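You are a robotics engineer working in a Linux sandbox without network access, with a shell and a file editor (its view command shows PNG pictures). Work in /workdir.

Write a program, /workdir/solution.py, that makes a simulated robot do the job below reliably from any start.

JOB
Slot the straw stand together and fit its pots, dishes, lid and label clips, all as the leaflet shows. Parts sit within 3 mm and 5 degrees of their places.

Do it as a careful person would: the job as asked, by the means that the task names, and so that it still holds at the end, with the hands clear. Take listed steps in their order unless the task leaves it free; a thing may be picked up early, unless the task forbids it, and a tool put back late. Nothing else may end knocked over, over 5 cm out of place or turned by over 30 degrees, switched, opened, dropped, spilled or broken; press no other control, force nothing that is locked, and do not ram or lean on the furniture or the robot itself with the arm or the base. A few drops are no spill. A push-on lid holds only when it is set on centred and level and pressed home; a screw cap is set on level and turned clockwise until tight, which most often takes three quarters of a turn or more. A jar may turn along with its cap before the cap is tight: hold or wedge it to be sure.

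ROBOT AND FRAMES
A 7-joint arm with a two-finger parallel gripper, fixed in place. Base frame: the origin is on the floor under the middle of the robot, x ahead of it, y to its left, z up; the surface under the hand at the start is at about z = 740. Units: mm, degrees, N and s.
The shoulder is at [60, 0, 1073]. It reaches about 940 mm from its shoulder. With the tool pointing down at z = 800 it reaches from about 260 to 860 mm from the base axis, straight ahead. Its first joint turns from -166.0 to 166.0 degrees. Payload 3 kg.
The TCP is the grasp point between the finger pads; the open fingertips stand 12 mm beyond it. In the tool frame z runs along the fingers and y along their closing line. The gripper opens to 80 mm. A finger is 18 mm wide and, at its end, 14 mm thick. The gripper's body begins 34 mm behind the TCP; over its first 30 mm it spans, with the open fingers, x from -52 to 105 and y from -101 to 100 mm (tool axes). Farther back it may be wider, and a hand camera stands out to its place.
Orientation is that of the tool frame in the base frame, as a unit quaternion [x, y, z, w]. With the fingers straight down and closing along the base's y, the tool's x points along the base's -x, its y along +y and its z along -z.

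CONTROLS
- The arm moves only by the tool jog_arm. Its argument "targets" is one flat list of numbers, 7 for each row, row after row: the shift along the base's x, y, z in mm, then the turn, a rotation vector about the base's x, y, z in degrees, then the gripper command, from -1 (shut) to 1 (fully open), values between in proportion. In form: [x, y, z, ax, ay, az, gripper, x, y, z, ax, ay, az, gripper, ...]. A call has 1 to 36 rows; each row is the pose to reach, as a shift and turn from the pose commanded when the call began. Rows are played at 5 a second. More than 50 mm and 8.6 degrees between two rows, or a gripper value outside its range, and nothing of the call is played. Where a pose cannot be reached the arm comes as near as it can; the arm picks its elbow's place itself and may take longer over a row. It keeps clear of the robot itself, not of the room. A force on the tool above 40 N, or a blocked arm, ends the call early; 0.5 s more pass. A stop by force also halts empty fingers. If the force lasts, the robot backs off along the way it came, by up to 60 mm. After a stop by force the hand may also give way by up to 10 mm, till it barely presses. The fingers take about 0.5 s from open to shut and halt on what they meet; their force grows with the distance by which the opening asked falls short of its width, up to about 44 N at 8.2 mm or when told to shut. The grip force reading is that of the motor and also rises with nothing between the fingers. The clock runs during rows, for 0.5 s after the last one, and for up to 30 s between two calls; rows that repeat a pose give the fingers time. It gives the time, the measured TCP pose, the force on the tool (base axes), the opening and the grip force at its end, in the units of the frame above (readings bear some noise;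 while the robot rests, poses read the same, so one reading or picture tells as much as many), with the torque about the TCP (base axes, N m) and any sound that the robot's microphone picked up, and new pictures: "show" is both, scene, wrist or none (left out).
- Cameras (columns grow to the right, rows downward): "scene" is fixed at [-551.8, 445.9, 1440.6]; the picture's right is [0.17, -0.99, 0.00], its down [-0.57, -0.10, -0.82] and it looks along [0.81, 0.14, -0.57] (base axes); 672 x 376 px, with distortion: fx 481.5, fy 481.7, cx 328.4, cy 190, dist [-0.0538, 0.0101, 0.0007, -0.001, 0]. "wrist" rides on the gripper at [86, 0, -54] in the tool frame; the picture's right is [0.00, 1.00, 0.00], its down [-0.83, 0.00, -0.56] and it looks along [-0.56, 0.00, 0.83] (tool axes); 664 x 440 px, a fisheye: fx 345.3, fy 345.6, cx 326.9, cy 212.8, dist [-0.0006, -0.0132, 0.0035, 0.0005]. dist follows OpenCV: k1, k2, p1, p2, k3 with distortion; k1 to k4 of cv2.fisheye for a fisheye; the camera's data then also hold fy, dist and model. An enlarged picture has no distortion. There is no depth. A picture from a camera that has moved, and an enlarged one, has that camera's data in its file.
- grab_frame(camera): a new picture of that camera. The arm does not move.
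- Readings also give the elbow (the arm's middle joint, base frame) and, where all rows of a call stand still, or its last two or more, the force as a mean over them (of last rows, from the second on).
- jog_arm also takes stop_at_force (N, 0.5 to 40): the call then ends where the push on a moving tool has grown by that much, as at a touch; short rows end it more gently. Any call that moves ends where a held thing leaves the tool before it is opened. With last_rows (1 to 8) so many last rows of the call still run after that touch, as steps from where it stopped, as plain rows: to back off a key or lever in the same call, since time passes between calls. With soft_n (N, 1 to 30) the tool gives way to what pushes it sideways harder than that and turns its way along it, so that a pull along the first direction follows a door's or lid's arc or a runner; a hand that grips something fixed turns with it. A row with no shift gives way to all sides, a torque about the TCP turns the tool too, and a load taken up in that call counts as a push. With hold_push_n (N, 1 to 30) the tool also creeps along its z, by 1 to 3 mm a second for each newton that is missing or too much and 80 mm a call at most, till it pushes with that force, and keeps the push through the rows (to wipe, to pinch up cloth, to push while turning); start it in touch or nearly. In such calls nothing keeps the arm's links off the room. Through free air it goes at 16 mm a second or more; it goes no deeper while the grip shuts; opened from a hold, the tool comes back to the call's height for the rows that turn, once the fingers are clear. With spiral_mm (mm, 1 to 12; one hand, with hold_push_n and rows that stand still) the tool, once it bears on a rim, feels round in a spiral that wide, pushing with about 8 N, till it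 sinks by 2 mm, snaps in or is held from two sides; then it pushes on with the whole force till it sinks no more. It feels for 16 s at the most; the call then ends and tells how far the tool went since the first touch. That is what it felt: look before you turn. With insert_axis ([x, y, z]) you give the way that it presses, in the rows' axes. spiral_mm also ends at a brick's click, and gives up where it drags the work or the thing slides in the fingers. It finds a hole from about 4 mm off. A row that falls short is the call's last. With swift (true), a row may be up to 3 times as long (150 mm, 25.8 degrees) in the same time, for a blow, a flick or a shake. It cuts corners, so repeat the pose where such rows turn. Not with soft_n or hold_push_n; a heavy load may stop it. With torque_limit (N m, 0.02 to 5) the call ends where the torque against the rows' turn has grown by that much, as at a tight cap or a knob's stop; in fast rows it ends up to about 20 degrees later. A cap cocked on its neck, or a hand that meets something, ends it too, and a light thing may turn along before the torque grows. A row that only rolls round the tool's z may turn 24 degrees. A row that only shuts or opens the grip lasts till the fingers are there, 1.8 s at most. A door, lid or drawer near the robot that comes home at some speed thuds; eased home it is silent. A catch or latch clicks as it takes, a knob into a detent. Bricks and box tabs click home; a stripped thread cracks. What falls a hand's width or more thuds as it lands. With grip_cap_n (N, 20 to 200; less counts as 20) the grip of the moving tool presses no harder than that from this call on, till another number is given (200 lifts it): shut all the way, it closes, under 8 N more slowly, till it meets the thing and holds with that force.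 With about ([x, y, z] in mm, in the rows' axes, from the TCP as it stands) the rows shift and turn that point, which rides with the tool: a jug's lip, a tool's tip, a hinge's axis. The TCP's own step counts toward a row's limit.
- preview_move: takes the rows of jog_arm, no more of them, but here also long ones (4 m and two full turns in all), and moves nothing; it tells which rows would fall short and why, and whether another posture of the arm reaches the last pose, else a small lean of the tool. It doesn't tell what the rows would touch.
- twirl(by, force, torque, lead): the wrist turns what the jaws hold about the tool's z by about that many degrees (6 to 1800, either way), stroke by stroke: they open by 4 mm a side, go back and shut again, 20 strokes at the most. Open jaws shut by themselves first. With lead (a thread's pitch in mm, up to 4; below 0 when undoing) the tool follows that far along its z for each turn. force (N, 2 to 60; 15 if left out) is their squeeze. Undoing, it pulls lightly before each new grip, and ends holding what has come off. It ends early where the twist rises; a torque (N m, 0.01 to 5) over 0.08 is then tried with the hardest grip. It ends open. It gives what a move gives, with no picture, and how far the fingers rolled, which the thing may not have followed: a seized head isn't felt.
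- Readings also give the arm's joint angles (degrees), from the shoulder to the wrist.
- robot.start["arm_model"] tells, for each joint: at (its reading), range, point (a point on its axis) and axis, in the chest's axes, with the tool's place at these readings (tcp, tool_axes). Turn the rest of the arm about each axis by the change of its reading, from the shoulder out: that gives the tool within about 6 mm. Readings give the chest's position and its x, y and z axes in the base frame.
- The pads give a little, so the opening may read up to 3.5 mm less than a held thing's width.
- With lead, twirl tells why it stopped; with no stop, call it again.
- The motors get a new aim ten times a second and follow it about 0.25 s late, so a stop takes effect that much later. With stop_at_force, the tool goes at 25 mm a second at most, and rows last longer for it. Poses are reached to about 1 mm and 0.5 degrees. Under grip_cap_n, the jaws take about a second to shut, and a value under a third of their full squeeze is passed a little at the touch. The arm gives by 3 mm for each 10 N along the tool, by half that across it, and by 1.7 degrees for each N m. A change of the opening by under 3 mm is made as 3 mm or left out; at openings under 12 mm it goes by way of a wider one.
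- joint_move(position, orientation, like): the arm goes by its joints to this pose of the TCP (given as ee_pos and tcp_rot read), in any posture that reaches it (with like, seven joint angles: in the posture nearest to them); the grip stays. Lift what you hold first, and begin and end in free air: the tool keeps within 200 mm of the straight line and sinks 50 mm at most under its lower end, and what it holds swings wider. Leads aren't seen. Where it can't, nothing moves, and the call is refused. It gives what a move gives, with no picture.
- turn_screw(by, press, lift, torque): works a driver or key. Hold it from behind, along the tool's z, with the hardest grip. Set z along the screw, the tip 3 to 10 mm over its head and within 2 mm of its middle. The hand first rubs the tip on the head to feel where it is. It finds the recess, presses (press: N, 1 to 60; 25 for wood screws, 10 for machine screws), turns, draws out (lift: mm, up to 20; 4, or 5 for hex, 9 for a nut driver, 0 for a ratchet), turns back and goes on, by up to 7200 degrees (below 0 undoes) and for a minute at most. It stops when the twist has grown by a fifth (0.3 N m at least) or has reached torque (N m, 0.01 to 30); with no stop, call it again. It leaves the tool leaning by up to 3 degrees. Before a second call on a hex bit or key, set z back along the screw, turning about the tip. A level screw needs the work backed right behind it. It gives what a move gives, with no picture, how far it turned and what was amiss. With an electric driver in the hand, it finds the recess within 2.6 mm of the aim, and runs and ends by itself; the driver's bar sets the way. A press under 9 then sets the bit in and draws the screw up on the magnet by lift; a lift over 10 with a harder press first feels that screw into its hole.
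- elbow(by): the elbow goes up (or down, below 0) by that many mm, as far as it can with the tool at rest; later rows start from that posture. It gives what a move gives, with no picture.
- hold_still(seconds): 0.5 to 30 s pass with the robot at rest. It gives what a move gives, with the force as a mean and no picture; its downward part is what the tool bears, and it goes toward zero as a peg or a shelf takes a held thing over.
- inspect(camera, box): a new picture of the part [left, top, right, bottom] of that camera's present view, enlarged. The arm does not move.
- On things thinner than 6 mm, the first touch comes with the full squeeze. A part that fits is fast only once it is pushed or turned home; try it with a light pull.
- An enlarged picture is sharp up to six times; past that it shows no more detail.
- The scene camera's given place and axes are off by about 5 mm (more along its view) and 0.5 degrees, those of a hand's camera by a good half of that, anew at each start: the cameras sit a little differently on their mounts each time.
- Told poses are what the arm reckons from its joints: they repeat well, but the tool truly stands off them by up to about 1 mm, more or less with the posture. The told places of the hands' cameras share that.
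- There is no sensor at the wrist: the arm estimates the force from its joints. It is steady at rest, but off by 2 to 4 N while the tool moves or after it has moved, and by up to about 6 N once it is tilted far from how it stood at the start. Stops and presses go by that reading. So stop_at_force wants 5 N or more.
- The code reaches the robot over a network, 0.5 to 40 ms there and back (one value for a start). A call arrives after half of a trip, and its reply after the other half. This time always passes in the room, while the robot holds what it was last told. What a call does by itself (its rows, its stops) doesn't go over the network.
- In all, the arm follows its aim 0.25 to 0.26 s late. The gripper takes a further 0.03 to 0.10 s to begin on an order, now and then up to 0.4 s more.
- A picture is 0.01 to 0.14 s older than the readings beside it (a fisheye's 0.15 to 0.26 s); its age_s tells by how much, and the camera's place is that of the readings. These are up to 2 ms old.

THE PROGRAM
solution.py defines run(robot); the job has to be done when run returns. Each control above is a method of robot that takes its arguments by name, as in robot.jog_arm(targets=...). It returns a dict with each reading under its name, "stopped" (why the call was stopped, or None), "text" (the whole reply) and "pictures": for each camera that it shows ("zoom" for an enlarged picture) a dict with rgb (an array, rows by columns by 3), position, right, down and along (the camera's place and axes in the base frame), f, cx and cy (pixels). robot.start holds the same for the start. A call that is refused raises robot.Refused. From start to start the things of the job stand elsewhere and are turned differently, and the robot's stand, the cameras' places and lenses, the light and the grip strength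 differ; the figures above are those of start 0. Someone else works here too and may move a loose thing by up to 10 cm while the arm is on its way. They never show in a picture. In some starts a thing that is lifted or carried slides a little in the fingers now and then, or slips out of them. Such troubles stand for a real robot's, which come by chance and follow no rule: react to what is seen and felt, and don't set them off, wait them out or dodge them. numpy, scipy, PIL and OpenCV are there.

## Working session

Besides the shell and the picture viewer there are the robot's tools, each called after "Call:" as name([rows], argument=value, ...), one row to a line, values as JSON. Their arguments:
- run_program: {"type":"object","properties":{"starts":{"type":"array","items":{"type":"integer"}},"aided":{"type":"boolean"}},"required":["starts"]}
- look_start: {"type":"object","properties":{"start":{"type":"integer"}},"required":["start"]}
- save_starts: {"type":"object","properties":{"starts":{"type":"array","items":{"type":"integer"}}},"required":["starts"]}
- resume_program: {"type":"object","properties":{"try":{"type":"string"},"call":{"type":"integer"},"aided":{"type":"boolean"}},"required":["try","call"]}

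Start 0 reads:
time_s: 0.0
ee_pos: [443.2, 310.9, 1062.7]
tcp_rot: [0.0, 1.0, -0.001, 0.0]
contact_force: [0.0, 0.0, 0.0]
moment: [0.0, 0.0, 0.0]
finger_gap: 79.9
grip_force: 0.0
joint angles: [39.0, -8.6, 0.1, 129.8, 0.0, 58.9, 39.1]
elbow: [86.9, 21.9, 1398.0]
chest position: [0.1, -0.1, 1073.0]
chest axes: [[1.0, -0.0002, 0.0], [0.0002, 1.0, 0.0], [0.0, 0.0, 1.0]]
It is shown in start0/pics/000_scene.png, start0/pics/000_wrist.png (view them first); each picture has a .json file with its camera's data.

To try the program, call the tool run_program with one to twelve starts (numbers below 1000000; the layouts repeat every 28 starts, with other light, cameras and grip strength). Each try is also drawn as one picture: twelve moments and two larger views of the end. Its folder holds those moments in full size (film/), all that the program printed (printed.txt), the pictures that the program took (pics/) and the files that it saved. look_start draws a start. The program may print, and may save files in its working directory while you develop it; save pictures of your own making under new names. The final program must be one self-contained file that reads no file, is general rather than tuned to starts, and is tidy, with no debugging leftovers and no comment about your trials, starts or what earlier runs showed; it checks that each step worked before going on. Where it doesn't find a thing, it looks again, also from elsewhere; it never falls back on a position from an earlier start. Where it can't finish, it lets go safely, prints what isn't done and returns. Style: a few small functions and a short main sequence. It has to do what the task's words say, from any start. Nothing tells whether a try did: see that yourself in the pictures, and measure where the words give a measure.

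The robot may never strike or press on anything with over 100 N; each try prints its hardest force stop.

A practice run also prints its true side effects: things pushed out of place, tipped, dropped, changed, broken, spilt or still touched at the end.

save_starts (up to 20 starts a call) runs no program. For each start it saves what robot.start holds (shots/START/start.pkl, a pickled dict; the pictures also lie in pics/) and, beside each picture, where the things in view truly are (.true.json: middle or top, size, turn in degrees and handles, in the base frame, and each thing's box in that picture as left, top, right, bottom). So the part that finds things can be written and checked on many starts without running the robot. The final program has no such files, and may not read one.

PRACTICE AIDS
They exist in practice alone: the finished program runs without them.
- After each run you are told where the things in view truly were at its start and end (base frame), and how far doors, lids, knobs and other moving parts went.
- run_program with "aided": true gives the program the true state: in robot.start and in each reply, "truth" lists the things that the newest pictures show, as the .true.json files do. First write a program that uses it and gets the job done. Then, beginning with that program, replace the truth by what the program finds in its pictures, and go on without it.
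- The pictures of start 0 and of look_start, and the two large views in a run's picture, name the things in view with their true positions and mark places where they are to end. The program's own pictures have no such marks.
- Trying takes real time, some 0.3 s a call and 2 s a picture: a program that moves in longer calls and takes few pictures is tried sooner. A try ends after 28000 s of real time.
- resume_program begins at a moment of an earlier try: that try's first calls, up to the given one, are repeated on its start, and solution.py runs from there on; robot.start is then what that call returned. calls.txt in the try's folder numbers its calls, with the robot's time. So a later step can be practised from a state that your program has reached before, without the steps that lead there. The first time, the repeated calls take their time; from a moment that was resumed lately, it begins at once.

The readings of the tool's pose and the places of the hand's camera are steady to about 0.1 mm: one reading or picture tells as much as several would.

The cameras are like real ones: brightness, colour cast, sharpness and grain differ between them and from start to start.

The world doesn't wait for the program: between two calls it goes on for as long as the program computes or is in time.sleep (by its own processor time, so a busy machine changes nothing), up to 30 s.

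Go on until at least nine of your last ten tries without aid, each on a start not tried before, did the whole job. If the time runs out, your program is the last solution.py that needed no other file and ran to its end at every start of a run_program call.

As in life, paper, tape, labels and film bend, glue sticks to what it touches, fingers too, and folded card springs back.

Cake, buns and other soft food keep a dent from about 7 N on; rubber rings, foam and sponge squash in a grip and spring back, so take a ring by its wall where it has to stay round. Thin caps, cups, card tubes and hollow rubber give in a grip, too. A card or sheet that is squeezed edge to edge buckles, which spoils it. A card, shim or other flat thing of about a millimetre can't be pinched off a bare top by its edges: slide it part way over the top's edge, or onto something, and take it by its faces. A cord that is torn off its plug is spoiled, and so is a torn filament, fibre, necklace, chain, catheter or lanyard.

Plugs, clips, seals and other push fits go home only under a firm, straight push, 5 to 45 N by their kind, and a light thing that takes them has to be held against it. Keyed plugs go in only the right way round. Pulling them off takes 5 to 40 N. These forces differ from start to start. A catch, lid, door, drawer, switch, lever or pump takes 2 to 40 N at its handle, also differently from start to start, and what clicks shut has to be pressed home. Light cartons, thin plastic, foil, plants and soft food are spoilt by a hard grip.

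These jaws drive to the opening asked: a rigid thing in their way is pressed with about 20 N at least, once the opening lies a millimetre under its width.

```bash
cd /workdir; ls -laR . | head -50; cat start0/pics/*.json; nproc; python3 -V
```

```text
.:
total 16
drwxr-xr-x  4 agent agent 4096 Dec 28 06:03 .
drwxr-xr-x 22 root  root  4096 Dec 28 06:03 ..
drwxr-xr-x  2 agent agent 4096 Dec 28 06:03 pics
drwxr-xr-x  3 agent agent 4096 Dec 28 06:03 start0

./pics:
total 8
drwxr-xr-x 2 agent agent 4096 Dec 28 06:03 .
drwxr-xr-x 4 agent agent 4096 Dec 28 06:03 ..

./start0:
total 12
drwxr-xr-x 3 agent agent 4096 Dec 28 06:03 .
drwxr-xr-x 4 agent agent 4096 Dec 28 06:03 ..
drwxr-xr-x 2 agent agent 4096 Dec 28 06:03 pics

./start0/pics:
total 716
drwxr-xr-x 2 agent agent   4096 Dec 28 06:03 .
drwxr-xr-x 3 agent agent   4096 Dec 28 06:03 ..
-rw-r--r-- 1 agent agent    275 Jan  1  1970 000_scene.json
-rw-r--r-- 1 agent agent 343449 Jan  1  1970 000_scene.png
-rw-r--r-- 1 agent agent    269 Jan  1  1970 000_wrist.json
-rw-r--r-- 1 agent agent 371445 Jan  1  1970 000_wrist.png
{"position": [-551.8, 445.9, 1440.6], "right": [0.1712, -0.9852, 0.0], "down": [-0.5656, -0.0983, -0.8188], "along": [0.8067, 0.1402, -0.5741], "f": 481.5, "cx": 328.4, "cy": 190.0, "fy": 481.7, "dist": [-0.0538, 0.0101, 0.0007, -0.001, 0], "model": "radial", "age_s": 0.016}{"position": [357.1, 311.3, 1116.8], "right": [-0.0014, 1.0, -0.0007], "down": [0.8265, 0.0015, 0.563], "along": [0.563, 0.0002, -0.8265], "f": 345.3, "cx": 326.9, "cy": 212.8, "fy": 345.6, "dist": [-0.0006, -0.0132, 0.0035, 0.0005], "model": "fisheye", "age_s": 0.223}2
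Python 3.13.15
```

View /workdir/start0/pics/000_scene.png

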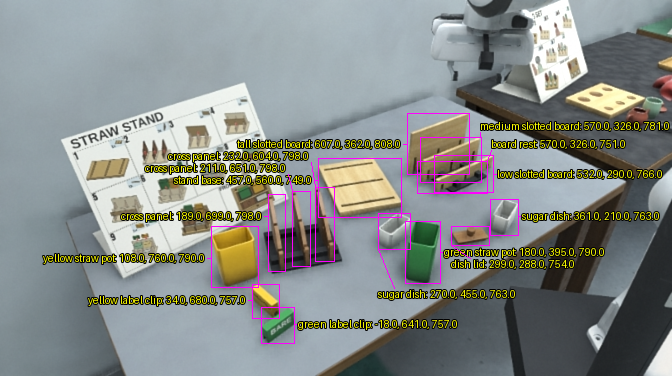

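View /workdir/start0/pics/000_wrist.png

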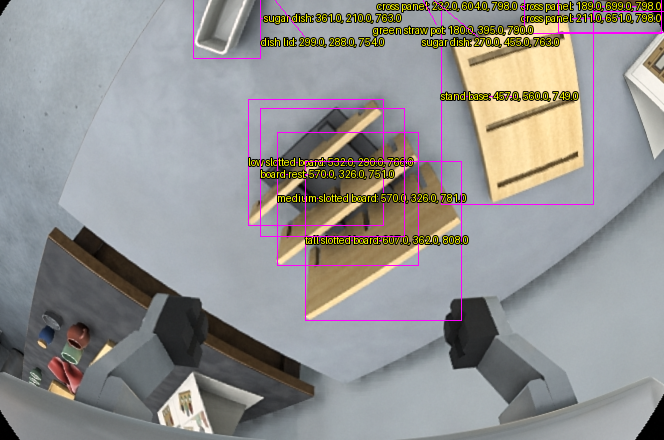

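Call:
save_starts(starts=[0,1,2,3,4,5,6,7,8,9,10,11,12,13,14,15,16,17,18,19])

```text
shots/0: start.pkl, pics/000_scene.true.json, pics/000_wrist.true.json
shots/1: start.pkl, pics/000_scene.true.json, pics/000_wrist.true.json
shots/2: start.pkl, pics/000_scene.true.json, pics/000_wrist.true.json
shots/3: start.pkl, pics/000_scene.true.json, pics/000_wrist.true.json
shots/4: start.pkl, pics/000_scene.true.json, pics/000_wrist.true.json
shots/5: start.pkl, pics/000_scene.true.json, pics/000_wrist.true.json
shots/6: start.pkl, pics/000_scene.true.json, pics/000_wrist.true.json
shots/7: start.pkl, pics/000_scene.true.json, pics/000_wrist.true.json
shots/8: start.pkl, pics/000_scene.true.json, pics/000_wrist.true.json
shots/9: start.pkl, pics/000_scene.true.json, pics/000_wrist.true.json
shots/10: start.pkl, pics/000_scene.true.json, pics/000_wrist.true.json
shots/11: start.pkl, pics/000_scene.true.json, pics/000_wrist.true.json
shots/12: start.pkl, pics/000_scene.true.json, pics/000_wrist.true.json
shots/13: start.pkl, pics/000_scene.true.json, pics/000_wrist.true.json
shots/14: start.pkl, pics/000_scene.true.json, pics/000_wrist.true.json
shots/15: start.pkl, pics/000_scene.true.json, pics/000_wrist.true.json
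shots/16: start.pkl, pics/000_scene.true.json, pics/000_wrist.true.json
shots/17: start.pkl, pics/000_scene.true.json, pics/000_wrist.true.json
shots/18: start.pkl, pics/000_scene.true.json, pics/000_wrist.true.json
shots/19: start.pkl, pics/000_scene.true.json, pics/000_wrist.true.json
```

```bash
cd /workdir; cat > solution.py <<'EOF'
def run(robot):
    print({k: v for k, v in robot.start.items() if k != 'pictures'})
    for box in ([60,70,300,290],[60,110,180,210],[150,80,290,200],[80,180,200,290],[170,150,300,260],[200,170,360,350],[310,100,530,300]):
        r = robot.inspect(camera='scene', box=box)
        print(r['text'])
EOF
```

```text
(no output)
```

Call:
run_program(starts=[0], aided=true)

```text
start 0: the program ran to its end; ended at 0 s after 7 calls; force stops 0; side effects: none; picture: runs/002_start0/film.png
truly, at the start (base frame, mm): stand base middle [457.0, 560.0, 749.0], turned -155.0 degrees; cross panel middle [189.0, 699.0, 798.0], turned -66.0 degrees; low slotted board middle [532.0, 290.0, 766.0], turned -46.0 degrees; cross panel middle [211.0, 651.0, 798.0], turned -66.0 degrees; medium slotted board middle [570.0, 326.0, 781.0], turned -46.0 degrees; cross panel middle [232.0, 604.0, 798.0], turned -66.0 degrees; tall slotted board middle [607.0, 362.0, 808.0], turned -46.0 degrees; green straw pot middle [180.0, 395.0, 790.0], turned -9.0 degrees; sugar dish middle [361.0, 210.0, 763.0], turned 155.0 degrees; green label clip middle [-18.0, 641.0, 757.0], turned 144.0 degrees; yellow straw pot middle [108.0, 760.0, 790.0], turned 125.0 degrees; sugar dish middle [270.0, 455.0, 763.0], turned -32.0 degrees; yellow label clip middle [34.0, 680.0, 757.0], turned -126.0 degrees; dish lid middle [299.0, 288.0, 754.0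], turned -68.0 degrees; board rest middle [570.0, 326.0, 751.0], turned -46.0 degrees
truly, at the end (base frame, mm): stand base middle [457.0, 560.0, 749.0], turned -155.0 degrees; cross panel middle [189.0, 699.0, 798.0], turned -66.0 degrees; low slotted board middle [532.0, 290.0, 766.0], turned -46.0 degrees; cross panel middle [211.0, 651.0, 798.0], turned -66.0 degrees; medium slotted board middle [570.0, 326.0, 781.0], turned -46.0 degrees; cross panel middle [232.0, 604.0, 798.0], turned -66.0 degrees; tall slotted board middle [607.0, 362.0, 808.0], turned -46.0 degrees; green straw pot middle [180.0, 395.0, 790.0], turned -9.0 degrees; sugar dish middle [361.0, 210.0, 763.0], turned 155.0 degrees; green label clip middle [-18.0, 641.0, 757.0], turned 144.0 degrees; yellow straw pot middle [108.0, 760.0, 790.0], turned 125.0 degrees; sugar dish middle [270.0, 455.0, 763.0], turned -32.0 degrees; yellow label clip middle [34.0, 680.0, 757.0], turned -126.0 degrees; dish lid middle [299.0, 288.0, 754.0], turned -68.0 degrees; board rest middle [570.0, 326.0, 751.0], turned -46.0 degrees
 [748.0, 814.0]}, {'name': 'cross panel', 'centre': [232.0, 604.0, 798.0], 'size': [8.0, 134.0, 100.0], 'yaw': -66.0, 'tilt': 0, 'foot_top_z': [748.0, 848.0]}, {'name': 'tall slotted board', 'centre': [607.0, 362.0, 808.0], 'size': [204.0, 8.0, 120.0], 'yaw': -46.0, 'tilt': 0, 'foot_top_z': [748.0, 868.0]}, {'name': 'green straw pot', 'centre': [180.0, 395.0, 790.0], 'size': [74.0, 52.0, 100.0], 'yaw': -9.0, 'tilt': 0, 'foot_top_z': [740.0, 840.0]}, {'name': 'sugar dish', 'centre': [361.0, 210.0, 763.0], 'size': [74.0, 36.0, 46.0], 'yaw': 155.0, 'tilt': 0, 'foot_top_z': [740.0, 786.0]}, {'name': 'green label clip', 'centre': [-18.0, 641.0, 757.0], 'size': [62.0, 15.0, 34.0],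 'yaw': 144.0, 'tilt': 0, 'foot_top_z': [740.0, 774.0]}, {'name': 'yellow straw pot', 'centre': [108.0, 760.0, 790.0], 'size': [74.0, 52.0, 100.0], 'yaw': 125.0, 'tilt': 0, 'foot_top_z': [740.0, 840.0]}, {'name': 'sugar dish', 'centre': [270.0, 455.0, 763.0], 'size': [74.0, 36.0, 46.0], 'yaw': -32.0, 'tilt': 0, 'foot_top_z': [740.0, 786.0]}, {'name': 'yellow label clip', 'centre': [34.0, 680.0, 757.0], 'size': [62.0, 15.0, 34.0], 'yaw': -126.0, 'tilt': 0, 'foot_top_z': [740.0, 774.0]}, {'name': 'dish lid', 'centre': [299.0, 288.0, 754.0], 'size': [74.0, 36.0, 29.0], 'yaw': -68.0, 'tilt': 0, 'foot_top_z': [740.0, 769.0]}, {'name': 'board rest', 'centre': [570.0, 326.0, 751.0], 'size': [130.0, 150.0, 22.0], 'yaw': -46.0, 'tilt': 0, 'foot_top_z': [740.0, 762.0]}], 'arm_model': {'at': [39.02, -8.61, 0.06, 129.76, -0.03, 58.89, 39.05], 'range': [[-164.0, 164.0], [-99.0, 99.0], [-164.0, 164.0], [6.0, 174.0], [-164.0, 164.0], [-33.0, 179.0], [-209.0, 119.0]], 'point': [[60.0, 0.0, 0.0], [60.0, 0.0, 0.0], [23.2, -29.8, 312.4], [86.6, 21.6, 324.8], [374.8, 255.7, 196.8], [374.8, 255.7, 196.8], [443.1, 311.1, 89.7]], 'axis': [[0.0, 0.0, 1.0], [-0.6296, 0.777, 0.0], [-0.1163, -0.0942, 0.9887], [-0.6303, 0.7763, -0.0001], [0.6644, 0.5394, -0.5173], [-0.6305, 0.7762, -0.0006], [-0.0001, -0.0009, -1.0]], 'slides': [False, False, False, False, False, False, False], 'tcp': [443.1, 311.0, -10.3], 'tool_axes': [[-1.0, -0.0006, 0.0001], [-0.0006, 1.0, -0.0009], [-0.0001, -0.0009, -1.0]]}}
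1.69 times; it has an f, cx and cy of its own
3.72 times; it has an f, cx and cy of its own
3.12 times; it has an f, cx and cy of its own
3.38 times; it has an f, cx and cy of its own
3.41 times; it has an f, cx and cy of its own
2.08 times; it has an f, cx and cy of its own
1.87 times; it has an f, cx and cy of its own
```

```bash
cd /workdir; ls -R runs | head -60; cat runs/002_start0/printed.txt | head -c 5000; echo; cat shots/0/pics/000_scene.true.json
```

```text
runs:
002_start0

runs/002_start0:
calls.txt
film
film.png
pics
printed.txt
solution.py

runs/002_start0/film:
00_0s.png
01_0s.png
02_0s.png
03_0s.png
04_0s.png
05_0s.png
06_0s.png
07_0s.png
08_0s.png
09_0s.png
10_0s.png
11_0s.png

runs/002_start0/pics:
000_scene.json
000_scene.png
000_wrist.json
000_wrist.png
001_zoom.json
001_zoom.png
002_zoom.json
002_zoom.png
003_zoom.json
003_zoom.png
004_zoom.json
004_zoom.png
005_zoom.json
005_zoom.png
006_zoom.json
006_zoom.png
007_zoom.json
007_zoom.png
{'stopped': None, 'text': 'time_s: 0.0\nee_pos: [443.2, 310.9, 1062.7]\ntcp_rot: [0.0, 1.0, -0.001, 0.0]\ncontact_force: [0.0, 0.0, 0.0]\nmoment: [0.0, 0.0, 0.0]\nfinger_gap: 79.9\ngrip_force: 0.0\njoint angles: [39.0, -8.6, 0.1, 129.8, 0.0, 58.9, 39.1]\nelbow: [86.9, 21.9, 1398.0]\nchest position: [0.1, -0.1, 1073.0]\nchest axes: [[1.0, -0.0002, 0.0], [0.0002, 1.0, 0.0], [0.0, 0.0, 1.0]]', 'time_s': 0.0, 'ee_pos': [443.2, 310.9, 1062.7], 'tcp_rot': [0.0, 1.0, -0.001, 0.0], 'contact_force': [0.0, 0.0, 0.0], 'moment': [0.0, 0.0, 0.0], 'finger_gap': 79.9, 'grip_force': 0.0, 'joint angles': [39.0, -8.6, 0.1, 129.8, 0.0, 58.9, 39.1], 'elbow': [86.9, 21.9, 1398.0], 'chest position': [0.1, -0.1, 1073.0], 'chest axes': [[1.0, -0.0002, 0.0], [0.0002, 1.0, 0.0], [0.0, 0.0, 1.0]], 'truth': [{'name': 'stand base', 'centre':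 [457.0, 560.0, 749.0], 'size': [216.0, 156.0, 18.0], 'yaw': -155.0, 'tilt': 0, 'foot_top_z': [740.0, 758.0]}, {'name': 'cross panel', 'centre': [189.0, 699.0, 798.0], 'size': [8.0, 134.0, 100.0], 'yaw': -66.0, 'tilt': 0, 'foot_top_z': [748.0, 848.0]}, {'name': 'low slotted board', 'centre': [532.0, 290.0, 766.0], 'size': [204.0, 8.0, 36.0], 'yaw': -46.0, 'tilt': 0, 'foot_top_z': [748.0, 784.0]}, {'name': 'cross panel', 'centre': [211.0, 651.0, 798.0], 'size': [8.0, 134.0, 100.0], 'yaw': -66.0, 'tilt': 0, 'foot_top_z': [748.0, 848.0]}, {'name': 'medium slotted board', 'centre': [570.0, 326.0, 781.0], 'size': [204.0, 8.0, 66.0], 'yaw': -46.0, 'tilt': 0, 'foot_top_z': [748.0, 814.0]}, {'name': 'cross panel', 'centre': [232.0, 604.0, 798.0], 'size': [8.0, 134.0, 100.0], 'yaw': -66.0, 'tilt': 0, 'foot_top_z': [748.0, 848.0]}, {'name': 'tall slotted board', 'centre': [607.0, 362.0, 808.0], 'size': [204.0, 8.0, 120.0], 'yaw': -46.0, 'tilt': 0, 'foot_top_z': [748.0, 868.0]}, {'name': 'green straw pot', 'centre': [180.0, 395.0, 790.0], 'size': [74.0, 52.0, 100.0], 'yaw': -9.0, 'tilt': 0, 'foot_top_z': [740.0, 840.0]}, {'name': 'sugar dish', 'centre': [361.0, 210.0, 763.0], 'size': [74.0, 36.0, 46.0], 'yaw': 155.0, 'tilt': 0, 'foot_top_z': [740.0, 786.0]}, {'name': 'green label clip', 'centre': [-18.0, 641.0, 757.0], 'size': [62.0, 15.0, 34.0], 'yaw': 144.0, 'tilt': 0, 'foot_top_z': [740.0, 774.0]}, {'name': 'yellow straw pot', 'centre': [108.0, 760.0, 790.0], 'size': [74.0, 52.0, 100.0], 'yaw': 125.0, 'tilt': 0, 'foot_top_z': [740.0, 840.0]}, {'name': 'sugar dish', 'centre': [270.0, 455.0, 763.0], 'size': [74.0, 36.0, 46.0], 'yaw': -32.0, 'tilt': 0, 'foot_top_z': [740.0, 786.0]}, {'name': 'yellow label clip', 'centre': [34.0, 680.0, 757.0], 'size': [62.0, 15.0, 34.0], 'yaw': -126.0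, 'tilt': 0, 'foot_top_z': [740.0, 774.0]}, {'name': 'dish lid', 'centre': [299.0, 288.0, 754.0], 'size': [74.0, 36.0, 29.0], 'yaw': -68.0, 'tilt': 0, 'foot_top_z': [740.0, 769.0]}, {'name': 'board rest', 'centre': [570.0, 326.0, 751.0], 'size': [130.0, 150.0, 22.0], 'yaw': -46.0, 'tilt': 0, 'foot_top_z': [740.0, 762.0]}], 'arm_model': {'at': [39.02, -8.61, 0.06, 129.76, -0.03, 58.89, 39.05], 'range': [[-164.0, 164.0], [-99.0, 99.0], [-164.0, 164.0], [6.0, 174.0], [-164.0, 164.0], [-33.0, 179.0], [-209.0, 119.0]], 'point': [[60.0, 0.0, 0.0], [60.0, 0.0, 0.0], [23.2, -29.8, 312.4], [86.6, 21.6, 324.8], [374.8, 255.7, 196.8], [374.8, 255.7, 196.8], [443.1, 311.1, 89.7]], 'axis': [[0.0, 0.0, 1.0], [-0.6296, 0.777, 0.0], [-0.1163, -0.0942, 0.9887], [-0.6303, 0.7763, -0.0001], [0.6644, 0.5394, -0.5173], [-0.6305, 0.7762, -0.0006], [-0.0001, -0.0009, -1.0]], 'slides': [False, False, False, False, False, False, False], 'tcp': [443.1, 311.0, -10.3], 'tool_axes': [[-1.0, -0.0006, 0.0001], [-0.0006, 1.0, -0.0009], [-0.0001, -0.0009, -1.0]]}}
1.69 times; it has an f, cx and cy of its own
3.72 times; it has an f, cx and cy of its own
3.12 times; it has an f, cx and cy of its own
3.38 times; it has an f, cx and cy of its own
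3.41 times; it has an f, cx and cy of its own
2.08 times; it has an f, cx and cy of its own
1.87 times; it has an f, cx and cy of its own

{"time_s": 0.0, "things": [{"name": "stand base", "centre": [457.0, 560.0, 749.0], "size": [216.0, 156.0, 18.0], "yaw": -155.0, "tilt": 0, "foot_top_z": [740.0, 758.0], "box": [318, 158, 401, 217]}, {"name": "cross panel", "centre": [189.0, 699.0, 798.0], "size": [8.0, 134.0, 100.0], "yaw": -66.0, "tilt": 0, "foot_top_z": [748.0, 848.0], "box": [268, 194, 285, 271]}, {"name": "low slotted board", "centre": [532.0, 290.0, 766.0], "size": [204.0, 8.0, 36.0], "yaw": -46.0, "tilt": 0, "foot_top_z": [748.0, 784.0], "box": [434, 155, 493, 192]}, {"name": "cross panel", "centre": [211.0, 651.0, 798.0], "size": [8.0, 134.0, 100.0], "yaw": -66.0, "tilt": 0, "foot_top_z": [748.0, 848.0], "box": [292, 191, 310, 266]}, {"name": "medium slotted board", "centre": [570.0, 326.0, 781.0], "size": [204.0, 8.0, 66.0], "yaw": -46.0, "tilt": 0, "foot_top_z": [748.0, 814.0], "box": [420, 137, 481, 182]}, {"name": "cross panel", "centre": [232.0, 604.0, 798.0], "size": [8.0, 134.0, 100.0], "yaw": -66.0, "tilt": 0, "foot_top_z": [748.0, 848.0], "box": [315, 187, 334, 261]}, {"name": "tall slotted board", "centre": [607.0, 362.0, 808.0], "size": [204.0, 8.0, 120.0], "yaw": -46.0, "tilt": 0, "foot_top_z": [748.0, 868.0], "box": [407, 113, 469, 174]}, {"name": "green straw pot", "centre": [180.0, 395.0, 790.0], "size": [74.0, 52.0, 100.0], "yaw": -9.0, "tilt": 0, "foot_top_z": [740.0, 840.0], "box": [405, 221, 440, 283]}, {"name": "sugar dish", "centre": [361.0, 210.0, 763.0], "size": [74.0, 36.0, 46.0], "yaw": 155.0, "tilt": 0, "foot_top_z": [740.0, 786.0], "box": [490, 199, 518, 235]}, {"name": "green label clip", "centre": [-18.0, 641.0, 757.0], "size": [62.0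, 15.0, 34.0], "yaw": 144.0, "tilt": 0, "foot_top_z": [740.0, 774.0], "box": [261, 307, 294, 343]}, {"name": "yellow straw pot", "centre": [108.0, 760.0, 790.0], "size": [74.0, 52.0, 100.0], "yaw": 125.0, "tilt": 0, "foot_top_z": [740.0, 840.0], "box": [211, 226, 258, 287]}, {"name": "sugar dish", "centre": [270.0, 455.0, 763.0], "size": [74.0, 36.0, 46.0], "yaw": -32.0, "tilt": 0, "foot_top_z": [740.0, 786.0], "box": [378, 213, 410, 249]}, {"name": "yellow label clip", "centre": [34.0, 680.0, 757.0], "size": [62.0, 15.0, 34.0], "yaw": -126.0, "tilt": 0, "foot_top_z": [740.0, 774.0], "box": [252, 284, 279, 318]}, {"name": "dish lid", "centre": [299.0, 288.0, 754.0], "size": [74.0, 36.0, 29.0], "yaw": -68.0, "tilt": 0, "foot_top_z": [740.0, 769.0], "box": [451, 226, 489, 245]}, {"name": "board rest", "centre": [570.0, 326.0, 751.0], "size": [130.0, 150.0, 22.0], "yaw": -46.0, "tilt": 0, "foot_top_z": [740.0, 762.0], "box": [417, 161, 487, 193]}]}
```

View /workdir/runs/002_start0/film.png

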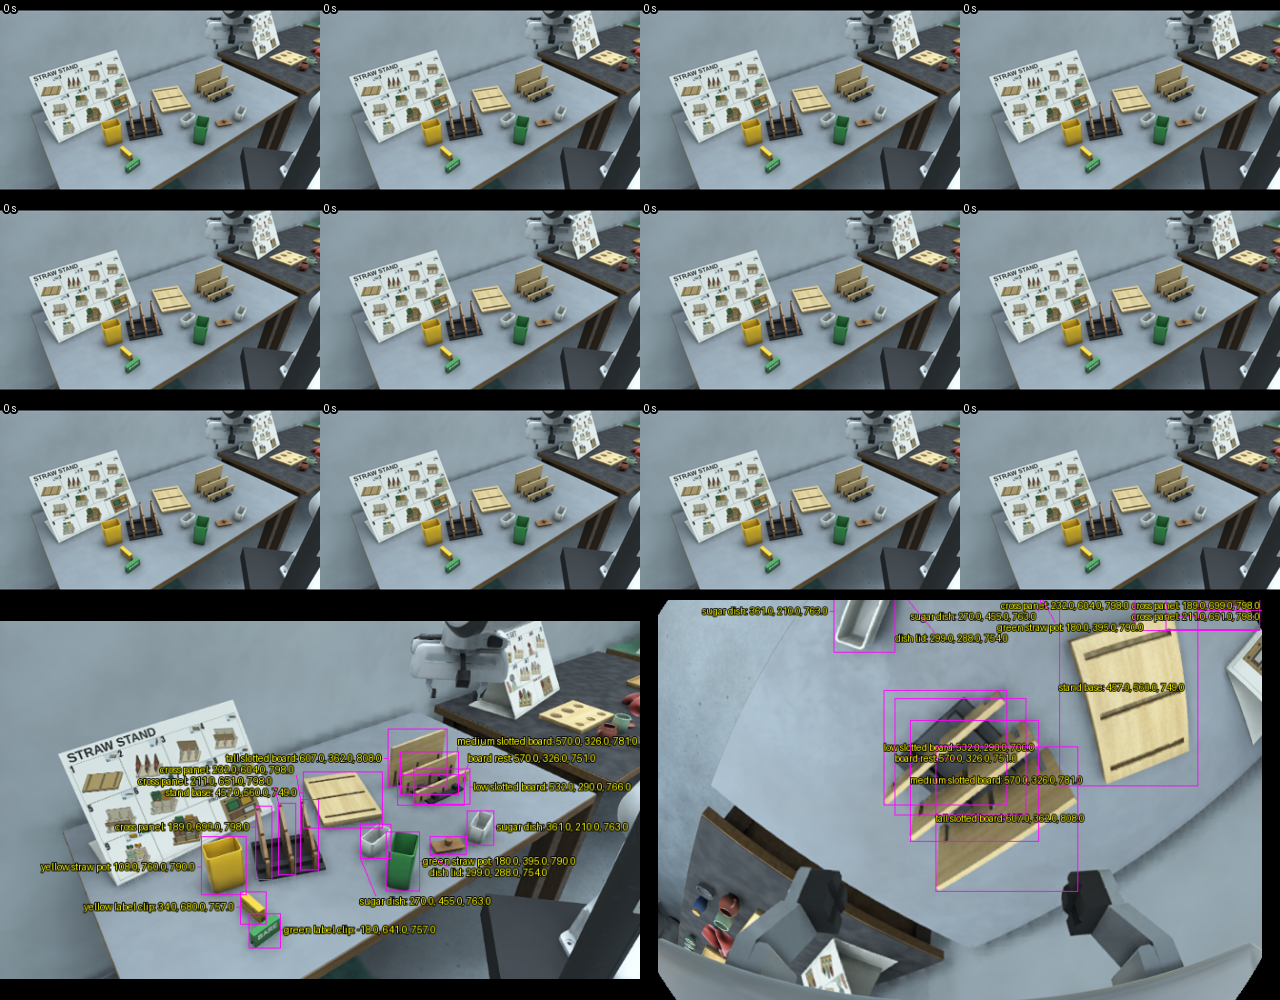

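View /workdir/runs/002_start0/pics/001_zoom.png

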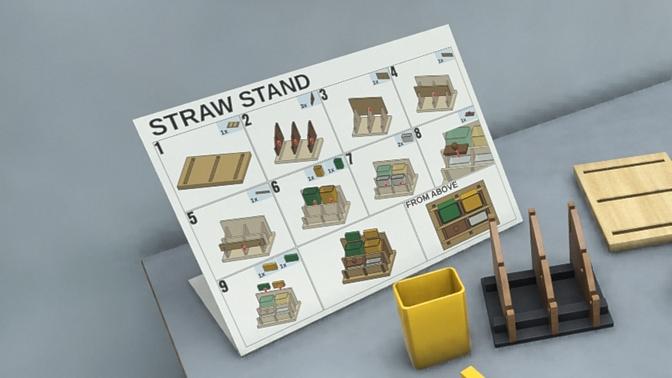

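View /workdir/runs/002_start0/pics/003_zoom.png

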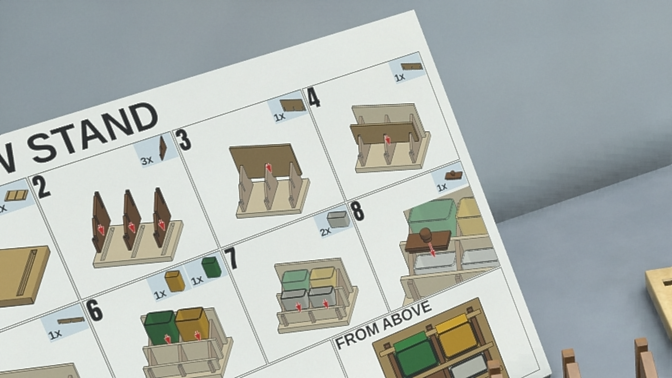

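View /workdir/runs/002_start0/pics/005_zoom.png

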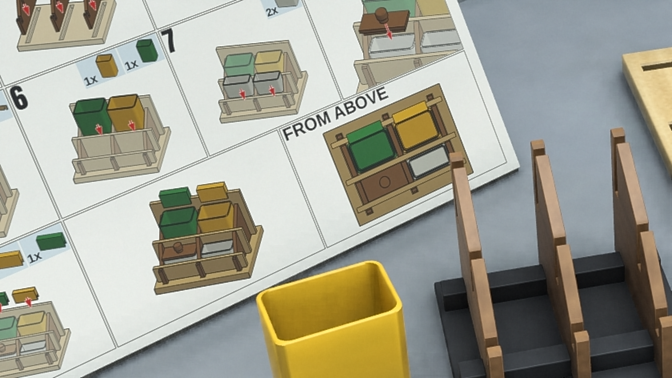

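View /workdir/runs/002_start0/pics/006_zoom.png

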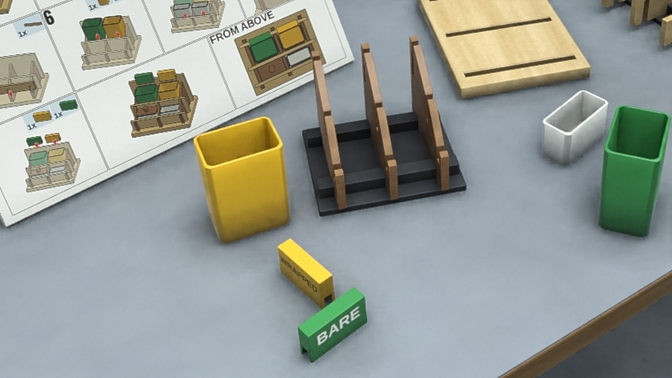

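```bash
cd /workdir; cat > /tmp/mont.py <<'EOF'
import sys, cv2, numpy as np
def mont(files, cols, out, scale=1):
    ims=[cv2.imread(f) if isinstance(f,str) else f for f in files]
    h=max(i.shape[0] for i in ims); w=max(i.shape[1] for i in ims)
    rows=(len(ims)+cols-1)//cols
    M=np.zeros((rows*h,cols*w,3),np.uint8)
    for k,i in enumerate(ims):
        M[k//cols*h:k//cols*h+i.shape[0],k%cols*w:k%cols*w+i.shape[1]]=i
    if scale!=1: M=cv2.resize(M,None,fx=scale,fy=scale,interpolation=cv2.INTER_AREA if scale<1 else cv2.INTER_CUBIC)
    cv2.imwrite(out,M)
if __name__=='__main__':
    mont(sys.argv[3:],int(sys.argv[2]),sys.argv[1])
EOF
mkdir -p tools; cp /tmp/mont.py tools/mont.py
python3 tools/mont.py pics/m1.png 3 $(for i in 1 2 3 4 5 6 7 8 9; do echo shots/$i/pics/000_scene.png; done)
python3 tools/mont.py pics/m2.png 3 $(for i in 10 11 12 13 14 15 16 17 18; do echo shots/$i/pics/000_scene.png; done)
python3 - <<'EOF'
import json,pickle
for s in range(20):
    d=pickle.load(open(f'shots/{s}/start.pkl','rb'))
    t=json.load(open(f'shots/{s}/pics/000_scene.true.json'))['things']
    print(s,d['ee_pos'],d['tcp_rot'],d['chest position'],d['pictures']['scene']['position'], len(t))
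    print('   ',' | '.join(f"{x['name'][:6]}{x['name'][-3:]} {x['centre'][0]:.0f},{x['centre'][1]:.0f},{x['foot_top_z'][0]:.0f} {x['yaw']:.0f}" for x in t))
print(d.keys(), d['pictures']['scene'].keys())
sz=set()
for s in range(20):
    t=json.load(open(f'shots/{s}/pics/000_scene.true.json'))['things']
    for x in t: sz.add((x['name'],tuple(x['size'])))
for x in sorted(sz): print(x)
EOF
```

```text
0 [443.2, 310.9, 1062.7] [0.0, 1.0, -0.001, 0.0] [0.1, -0.1, 1073.0] [-551.8  445.9 1440.6] 15
    stand ase 457,560,740 -155 | cross nel 189,699,748 -66 | low slard 532,290,748 -46 | cross nel 211,651,748 -66 | mediumard 570,326,748 -46 | cross nel 232,604,748 -66 | tall sard 607,362,748 -46 | green pot 180,395,740 -9 | sugar ish 361,210,740 155 | green lip -18,641,740 144 | yellowpot 108,760,740 125 | sugar ish 270,455,740 -32 | yellowlip 34,680,740 -126 | dish llid 299,288,740 -68 | board est 570,326,740 -46
1 [393.7, 110.4, 1048.5] [0.0, 1.0, 0.0, 0.0] [-0.1, -0.1, 1072.9] [-656.   431.9 1526.3] 14
    stand ase 548,436,740 -43 | cross nel 365,700,748 -23 | low slard 677,196,748 -35 | cross nel 413,679,748 -23 | mediumard 707,239,748 -35 | cross nel 461,659,748 -23 | tall sard 737,281,748 -35 | green pot 295,519,740 -55 | sugar ish 722,474,740 -95 | green lip 239,606,740 -154 | yellowpot 301,824,740 -102 | sugar ish 364,384,740 173 | yellowlip 209,685,740 62 | dish llid 436,330,740 65
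2 [155.4, 389.4, 1027.9] [-0.001, 1.0, 0.001, 0.001] [-0.1, 0.1, 1072.9] [ 579.8 -291.6 1529.2] 15
    stand ase 435,364,740 -49 | cross nel 311,667,748 -40 | low slard 649,154,748 -47 | cross nel 351,634,748 -40 | mediumard 687,190,748 -47 | cross nel 391,600,748 -40 | tall sard 725,225,748 -47 | green pot 306,298,740 153 | sugar ish 682,471,740 -63 | green lip 507,533,740 -7 | yellowpot 242,505,740 179 | sugar ish 637,45,740 66 | yellowlip 169,782,740 68 | dish llid 565,139,740 151 | panel est 351,634,740 50
3 [469.0, 123.6, 1057.6] [-0.001, 1.0, -0.001, -0.001] [0.0, 0.1, 1073.0] [-149.3  660.3 1662.6] 15
    stand ase 577,435,740 52 | cross nel 305,586,748 -38 | low slard 750,162,748 -33 | cross nel 346,554,748 -38 | mediumard 778,205,748 -33 | cross nel 388,522,748 -38 | tall sard 806,249,748 -33 | green pot 140,639,740 -29 | sugar ish 674,38,740 -103 | green lip 196,571,740 48 | yellowpot 414,327,740 59 | sugar ish 601,177,740 -176 | yellowlip 506,586,740 -80 | dish llid 495,245,740 6 | board est 778,205,740 -33
4 [476.7, 89.8, 1074.4] [0.0, 1.0, 0.0, 0.0] [-0.1, -0.0, 1073.1] [ 875.8 -221.1 1499.8] 14
    stand ase 534,453,740 -92 | cross nel 291,646,748 -43 | low slard 719,241,748 -61 | cross nel 329,610,748 -43 | mediumard 765,266,748 -61 | cross nel 367,575,748 -43 | tall sard 810,291,748 -61 | green pot 187,666,740 -28 | sugar ish 477,241,740 -174 | green lip 282,497,740 -63 | yellowpot 380,342,740 -142 | sugar ish 674,80,740 37 | yellowlip 290,384,740 -72 | dish llid 616,177,740 -9
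5 [-40.0, 380.8, 993.5] [0.0, 1.0, 0.0, 0.0] [-0.0, 0.2, 1072.9] [ 628.8  -91.8 1616.4] 15
    stand ase 411,448,740 -47 | cross nel 190,624,748 -43 | low slard 585,194,748 -20 | cross nel 228,589,748 -43 | mediumard 603,243,748 -20 | cross nel 266,554,748 -43 | tall sard 621,292,748 -20 | green pot -24,576,740 111 | sugar ish 417,125,740 101 | green lip 196,448,740 175 | yellowpot 131,508,740 108 | sugar ish 498,54,740 61 | yellowlip 13,665,740 -87 | dish llid 255,386,740 91 | panel est 228,589,740 47
6 [354.1, 433.8, 1048.5] [0.002, 1.0, 0.0, 0.0] [-0.1, -0.1, 1072.9] [ 883.7 -187.9 1524.1] 15
    stand ase 552,358,740 140 | cross nel 416,633,748 -58 | low slard 757,211,748 -29 | cross nel 444,589,748 -58 | mediumard 783,256,748 -29 | cross nel 471,545,748 -58 | tall sard 809,301,748 -29 | green pot 178,623,740 -160 | sugar ish 431,267,740 54 | green lip 250,724,740 -146 | yellowpot 305,466,740 -101 | sugar ish 697,114,740 -149 | yellowlip 321,763,740 -91 | dish llid 362,340,740 -131 | panel est 444,589,740 32
7 [430.5, 223.9, 1041.1] [0.0, 1.0, 0.0, 0.0] [0.1, -0.0, 1072.9] [1035.6 -215.4 1484.3] 15
    stand ase 598,344,740 139 | cross nel 389,537,748 -42 | low slard 744,96,748 -52 | cross nel 427,502,748 -42 | mediumard 785,129,748 -52 | cross nel 466,467,748 -42 | tall sard 825,161,748 -52 | green pot 266,471,740 -87 | sugar ish 451,252,740 -137 | green lip 574,568,740 -29 | yellowpot 453,653,740 -139 | sugar ish 845,428,740 -34 | yellowlip 387,352,740 -11 | dish llid 568,186,740 144 | panel est 427,502,740 48
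8 [426.2, 260.3, 1066.7] [0.0, 1.0, 0.0, 0.0] [0.2, -0.0, 1073.0] [ -69.6  690.7 1648.3] 15
    stand ase 577,420,740 64 | cross nel 363,695,748 -45 | low slard 718,182,748 -22 | cross nel 400,658,748 -45 | mediumard 737,230,748 -22 | cross nel 437,621,748 -45 | tall sard 757,278,748 -22 | green pot 290,445,740 157 | sugar ish 414,307,740 139 | green lip 329,566,740 -149 | yellowpot 162,585,740 -65 | sugar ish 534,196,740 53 | yellowlip 230,697,740 80 | dish llid 365,368,740 -130 | board est 737,230,740 -22
9 [400.9, 89.5, 1060.2] [0.0, 1.0, 0.0, 0.0] [0.1, -0.0, 1072.9] [ 715.5 -699.  1671.5] 14
    stand ase 823,-178,740 -91 | cross nel 779,130,748 -84 | low slard 674,-442,748 -70 | cross nel 784,79,748 -84 | mediumard 723,-424,748 -70 | cross nel 790,27,748 -84 | tall sard 772,-407,748 -70 | green pot 754,293,740 -177 | sugar ish 583,-261,740 -69 | green lip 608,-86,740 56 | yellowpot 620,64,740 102 | sugar ish 589,-401,740 89 | yellowlip 813,212,740 -65 | dish llid 661,-181,740 112
10 [118.0, 425.7, 1001.0] [0.0, 1.0, 0.0, 0.0] [-0.1, 0.3, 1073.0] [ -63.9  305.1 1704.3] 14
    stand ase 631,354,740 -46 | cross nel 449,565,748 -50 | low slard 749,48,748 -39 | cross nel 483,525,748 -50 | mediumard 782,88,748 -39 | cross nel 516,485,748 -50 | tall sard 815,129,748 -39 | green pot 370,389,740 153 | sugar ish 607,176,740 93 | green lip 492,313,740 -172 | yellowpot 357,605,740 81 | sugar ish 732,467,740 -68 | yellowlip 332,698,740 -116 | dish llid 652,529,740 -24
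11 [461.7, 251.2, 1006.1] [0.0, 1.0, 0.0, 0.0] [-0.3, 0.0, 1073.0] [ 848.4 -437.7 1959.8] 16
    stand ase 619,269,740 6 | cross nel 400,450,748 -35 | low slard 726,16,748 -51 | cross nel 442,419,748 -35 | mediumard 767,49,748 -51 | cross nel 485,389,748 -35 | tall sard 807,82,748 -51 | green pot 311,269,740 -24 | sugar ish 531,21,740 169 | green lip 403,566,740 -128 | yellowpot 235,451,740 157 | sugar ish 658,-57,740 -157 | yellowlip 298,687,740 133 | dish llid 414,152,740 30 | panel est 442,419,740 55 | board est 767,49,740 -51
12 [321.4, 424.4, 1080.9] [0.001, 1.0, -0.001, 0.0] [0.1, -0.0, 1072.9] [ 887.8 -497.3 1417.8] 15
    stand ase 640,228,740 57 | cross nel 354,395,748 -43 | low slard 745,0,748 -71 | cross nel 393,360,748 -43 | mediumard 794,17,748 -71 | cross nel 431,325,748 -43 | tall sard 843,34,748 -71 | green pot 433,178,740 168 | sugar ish 618,-57,740 -51 | green lip 471,488,740 -94 | yellowpot 173,405,740 134 | sugar ish 703,-171,740 141 | yellowlip 616,434,740 135 | dish llid 498,71,740 -49 | panel est 393,360,740 47
13 [459.1, 226.3, 1007.3] [0.0, 1.0, 0.0, 0.0] [0.2, 0.1, 1073.2] [1094.3 -876.3 2022.4] 16
    stand ase 634,315,740 -151 | cross nel 377,500,748 -45 | low slard 717,39,748 -77 | cross nel 414,463,748 -45 | mediumard 768,51,748 -77 | cross nel 451,426,748 -45 | tall sard 819,63,748 -77 | green pot 409,259,740 115 | sugar ish 496,384,740 34 | green lip 582,477,740 -138 | yellowpot 258,436,740 -120 | sugar ish 584,104,740 -121 | yellowlip 364,349,740 -20 | dish llid 497,178,740 -58 | panel est 414,463,740 45 | board est 768,51,740 -77
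14 [220.6, 373.5, 1080.2] [0.0, 1.0, 0.0, 0.0] [0.1, -0.2, 1072.8] [-247.   771.  1462.1] 14
    stand ase 576,464,740 -40 | cross nel 378,692,748 -41 | low slard 747,207,748 -11 | cross nel 417,658,748 -41 | mediumard 757,258,748 -11 | cross nel 456,624,748 -41 | tall sard 767,309,748 -11 | green pot 310,458,740 -31 | sugar ish 491,335,740 -29 | green lip 361,527,740 -65 | yellowpot 206,810,740 -16 | sugar ish 590,189,740 -104 | yellowlip 234,527,740 147 | dish llid 390,336,740 -30
15 [402.8, 363.9, 1090.8] [0.001, 1.0, 0.0, 0.0] [0.1, 0.1, 1073.0] [-527.6  487.2 1742.4] 15
    stand ase 491,432,740 -64 | cross nel 270,673,748 -52 | low slard 695,249,748 -45 | cross nel 301,632,748 -52 | mediumard 732,286,748 -45 | cross nel 333,591,748 -52 | tall sard 769,323,748 -45 | green pot 660,552,740 149 | sugar ish 588,265,740 -52 | green lip 553,611,740 -33 | yellowpot 277,810,740 -24 | sugar ish 793,439,740 -23 | yellowlip 171,702,740 -151 | dish llid 636,146,740 105 | panel est 301,632,740 38
16 [109.8, 523.4, 987.5] [0.0, 1.0, 0.0, 0.0] [-0.1, 0.1, 1072.9] [ 610.  -194.1 1590.9] 15
    stand ase 479,458,740 35 | cross nel 278,613,748 -28 | low slard 682,215,748 -16 | cross nel 324,588,748 -28 | mediumard 696,265,748 -16 | cross nel 370,564,748 -28 | tall sard 711,315,748 -16 | green pot 246,448,740 -85 | sugar ish 415,223,740 -95 | green lip 241,701,740 152 | yellowpot 147,524,740 -72 | sugar ish 581,40,740 134 | yellowlip 53,613,740 -156 | dish llid 329,361,740 -14 | panel est 324,588,740 62
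17 [372.5, 311.1, 1082.5] [0.0, 1.0, 0.0, 0.0] [-0.0, -0.0, 1072.8] [ 341.6 -747.  2000.3] 14
    stand ase 743,-77,740 34 | cross nel 710,205,748 -87 | low slard 645,-351,748 -92 | cross nel 713,153,748 -87 | mediumard 697,-352,748 -92 | cross nel 716,101,748 -87 | tall sard 749,-354,748 -92 | green pot 549,103,740 -82 | sugar ish 548,-190,740 -134 | green lip 575,349,740 42 | yellowpot 821,343,740 53 | sugar ish 845,-236,740 0 | yellowlip 833,187,740 65 | dish llid 556,-49,740 -69
18 [208.0, 465.8, 1069.7] [0.001, 1.0, 0.0, 0.0] [-0.3, -0.2, 1072.8] [1069.3 -466.5 2261. ] 15
    stand ase 581,355,740 -30 | cross nel 370,552,748 -37 | low slard 743,135,748 -60 | cross nel 412,520,748 -37 | mediumard 788,161,748 -60 | cross nel 454,489,748 -37 | tall sard 833,187,748 -60 | green pot 355,384,740 -44 | sugar ish 640,17,740 -32 | green lip 517,590,740 96 | yellowpot 235,618,740 105 | sugar ish 659,103,740 132 | yellowlip 369,715,740 -102 | dish llid 273,452,740 -127 | panel est 412,520,740 53
19 [424.6, 235.4, 1012.7] [-0.001, 1.0, 0.0, 0.001] [0.2, -0.1, 1072.9] [-883.2  478.9 1845.9] 15
    stand ase 497,429,740 -62 | cross nel 281,678,748 -46 | low slard 644,225,748 -45 | cross nel 317,641,748 -46 | mediumard 681,262,748 -45 | cross nel 353,604,748 -46 | tall sard 717,299,748 -45 | green pot 263,446,740 51 | sugar ish 815,420,740 -162 | green lip 278,794,740 -48 | yellowpot 154,591,740 -9 | sugar ish 596,151,740 -147 | yellowlip 393,708,740 153 | dish llid 379,296,740 33 | board est 681,262,740 -45
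dict_keys(['stopped', 'text', 'time_s', 'ee_pos', 'tcp_rot', 'contact_force', 'moment', 'finger_gap', 'grip_force', 'joint angles', 'elbow', 'chest position', 'chest axes', 'pictures', 'arm_model']) dict_keys(['position', 'right', 'down', 'along', 'f', 'cx', 'cy', 'fy', 'dist', 'model', 'age_s', 'rgb'])
('board rest', (130.0, 150.0, 22.0))
('cross panel', (8.0, 134.0, 100.0))
('dish lid', (74.0, 36.0, 29.0))
('green label clip', (62.0, 15.0, 34.0))
('green straw pot', (74.0, 52.0, 100.0))
('low slotted board', (204.0, 8.0, 36.0))
('medium slotted board', (204.0, 8.0, 66.0))
('panel rest', (130.0, 150.0, 22.0))
('stand base', (216.0, 156.0, 18.0))
('sugar dish', (74.0, 36.0, 46.0))
('tall slotted board', (204.0, 8.0, 120.0))
('yellow label clip', (62.0, 15.0, 34.0))
('yellow straw pot', (74.0, 52.0, 100.0))
```

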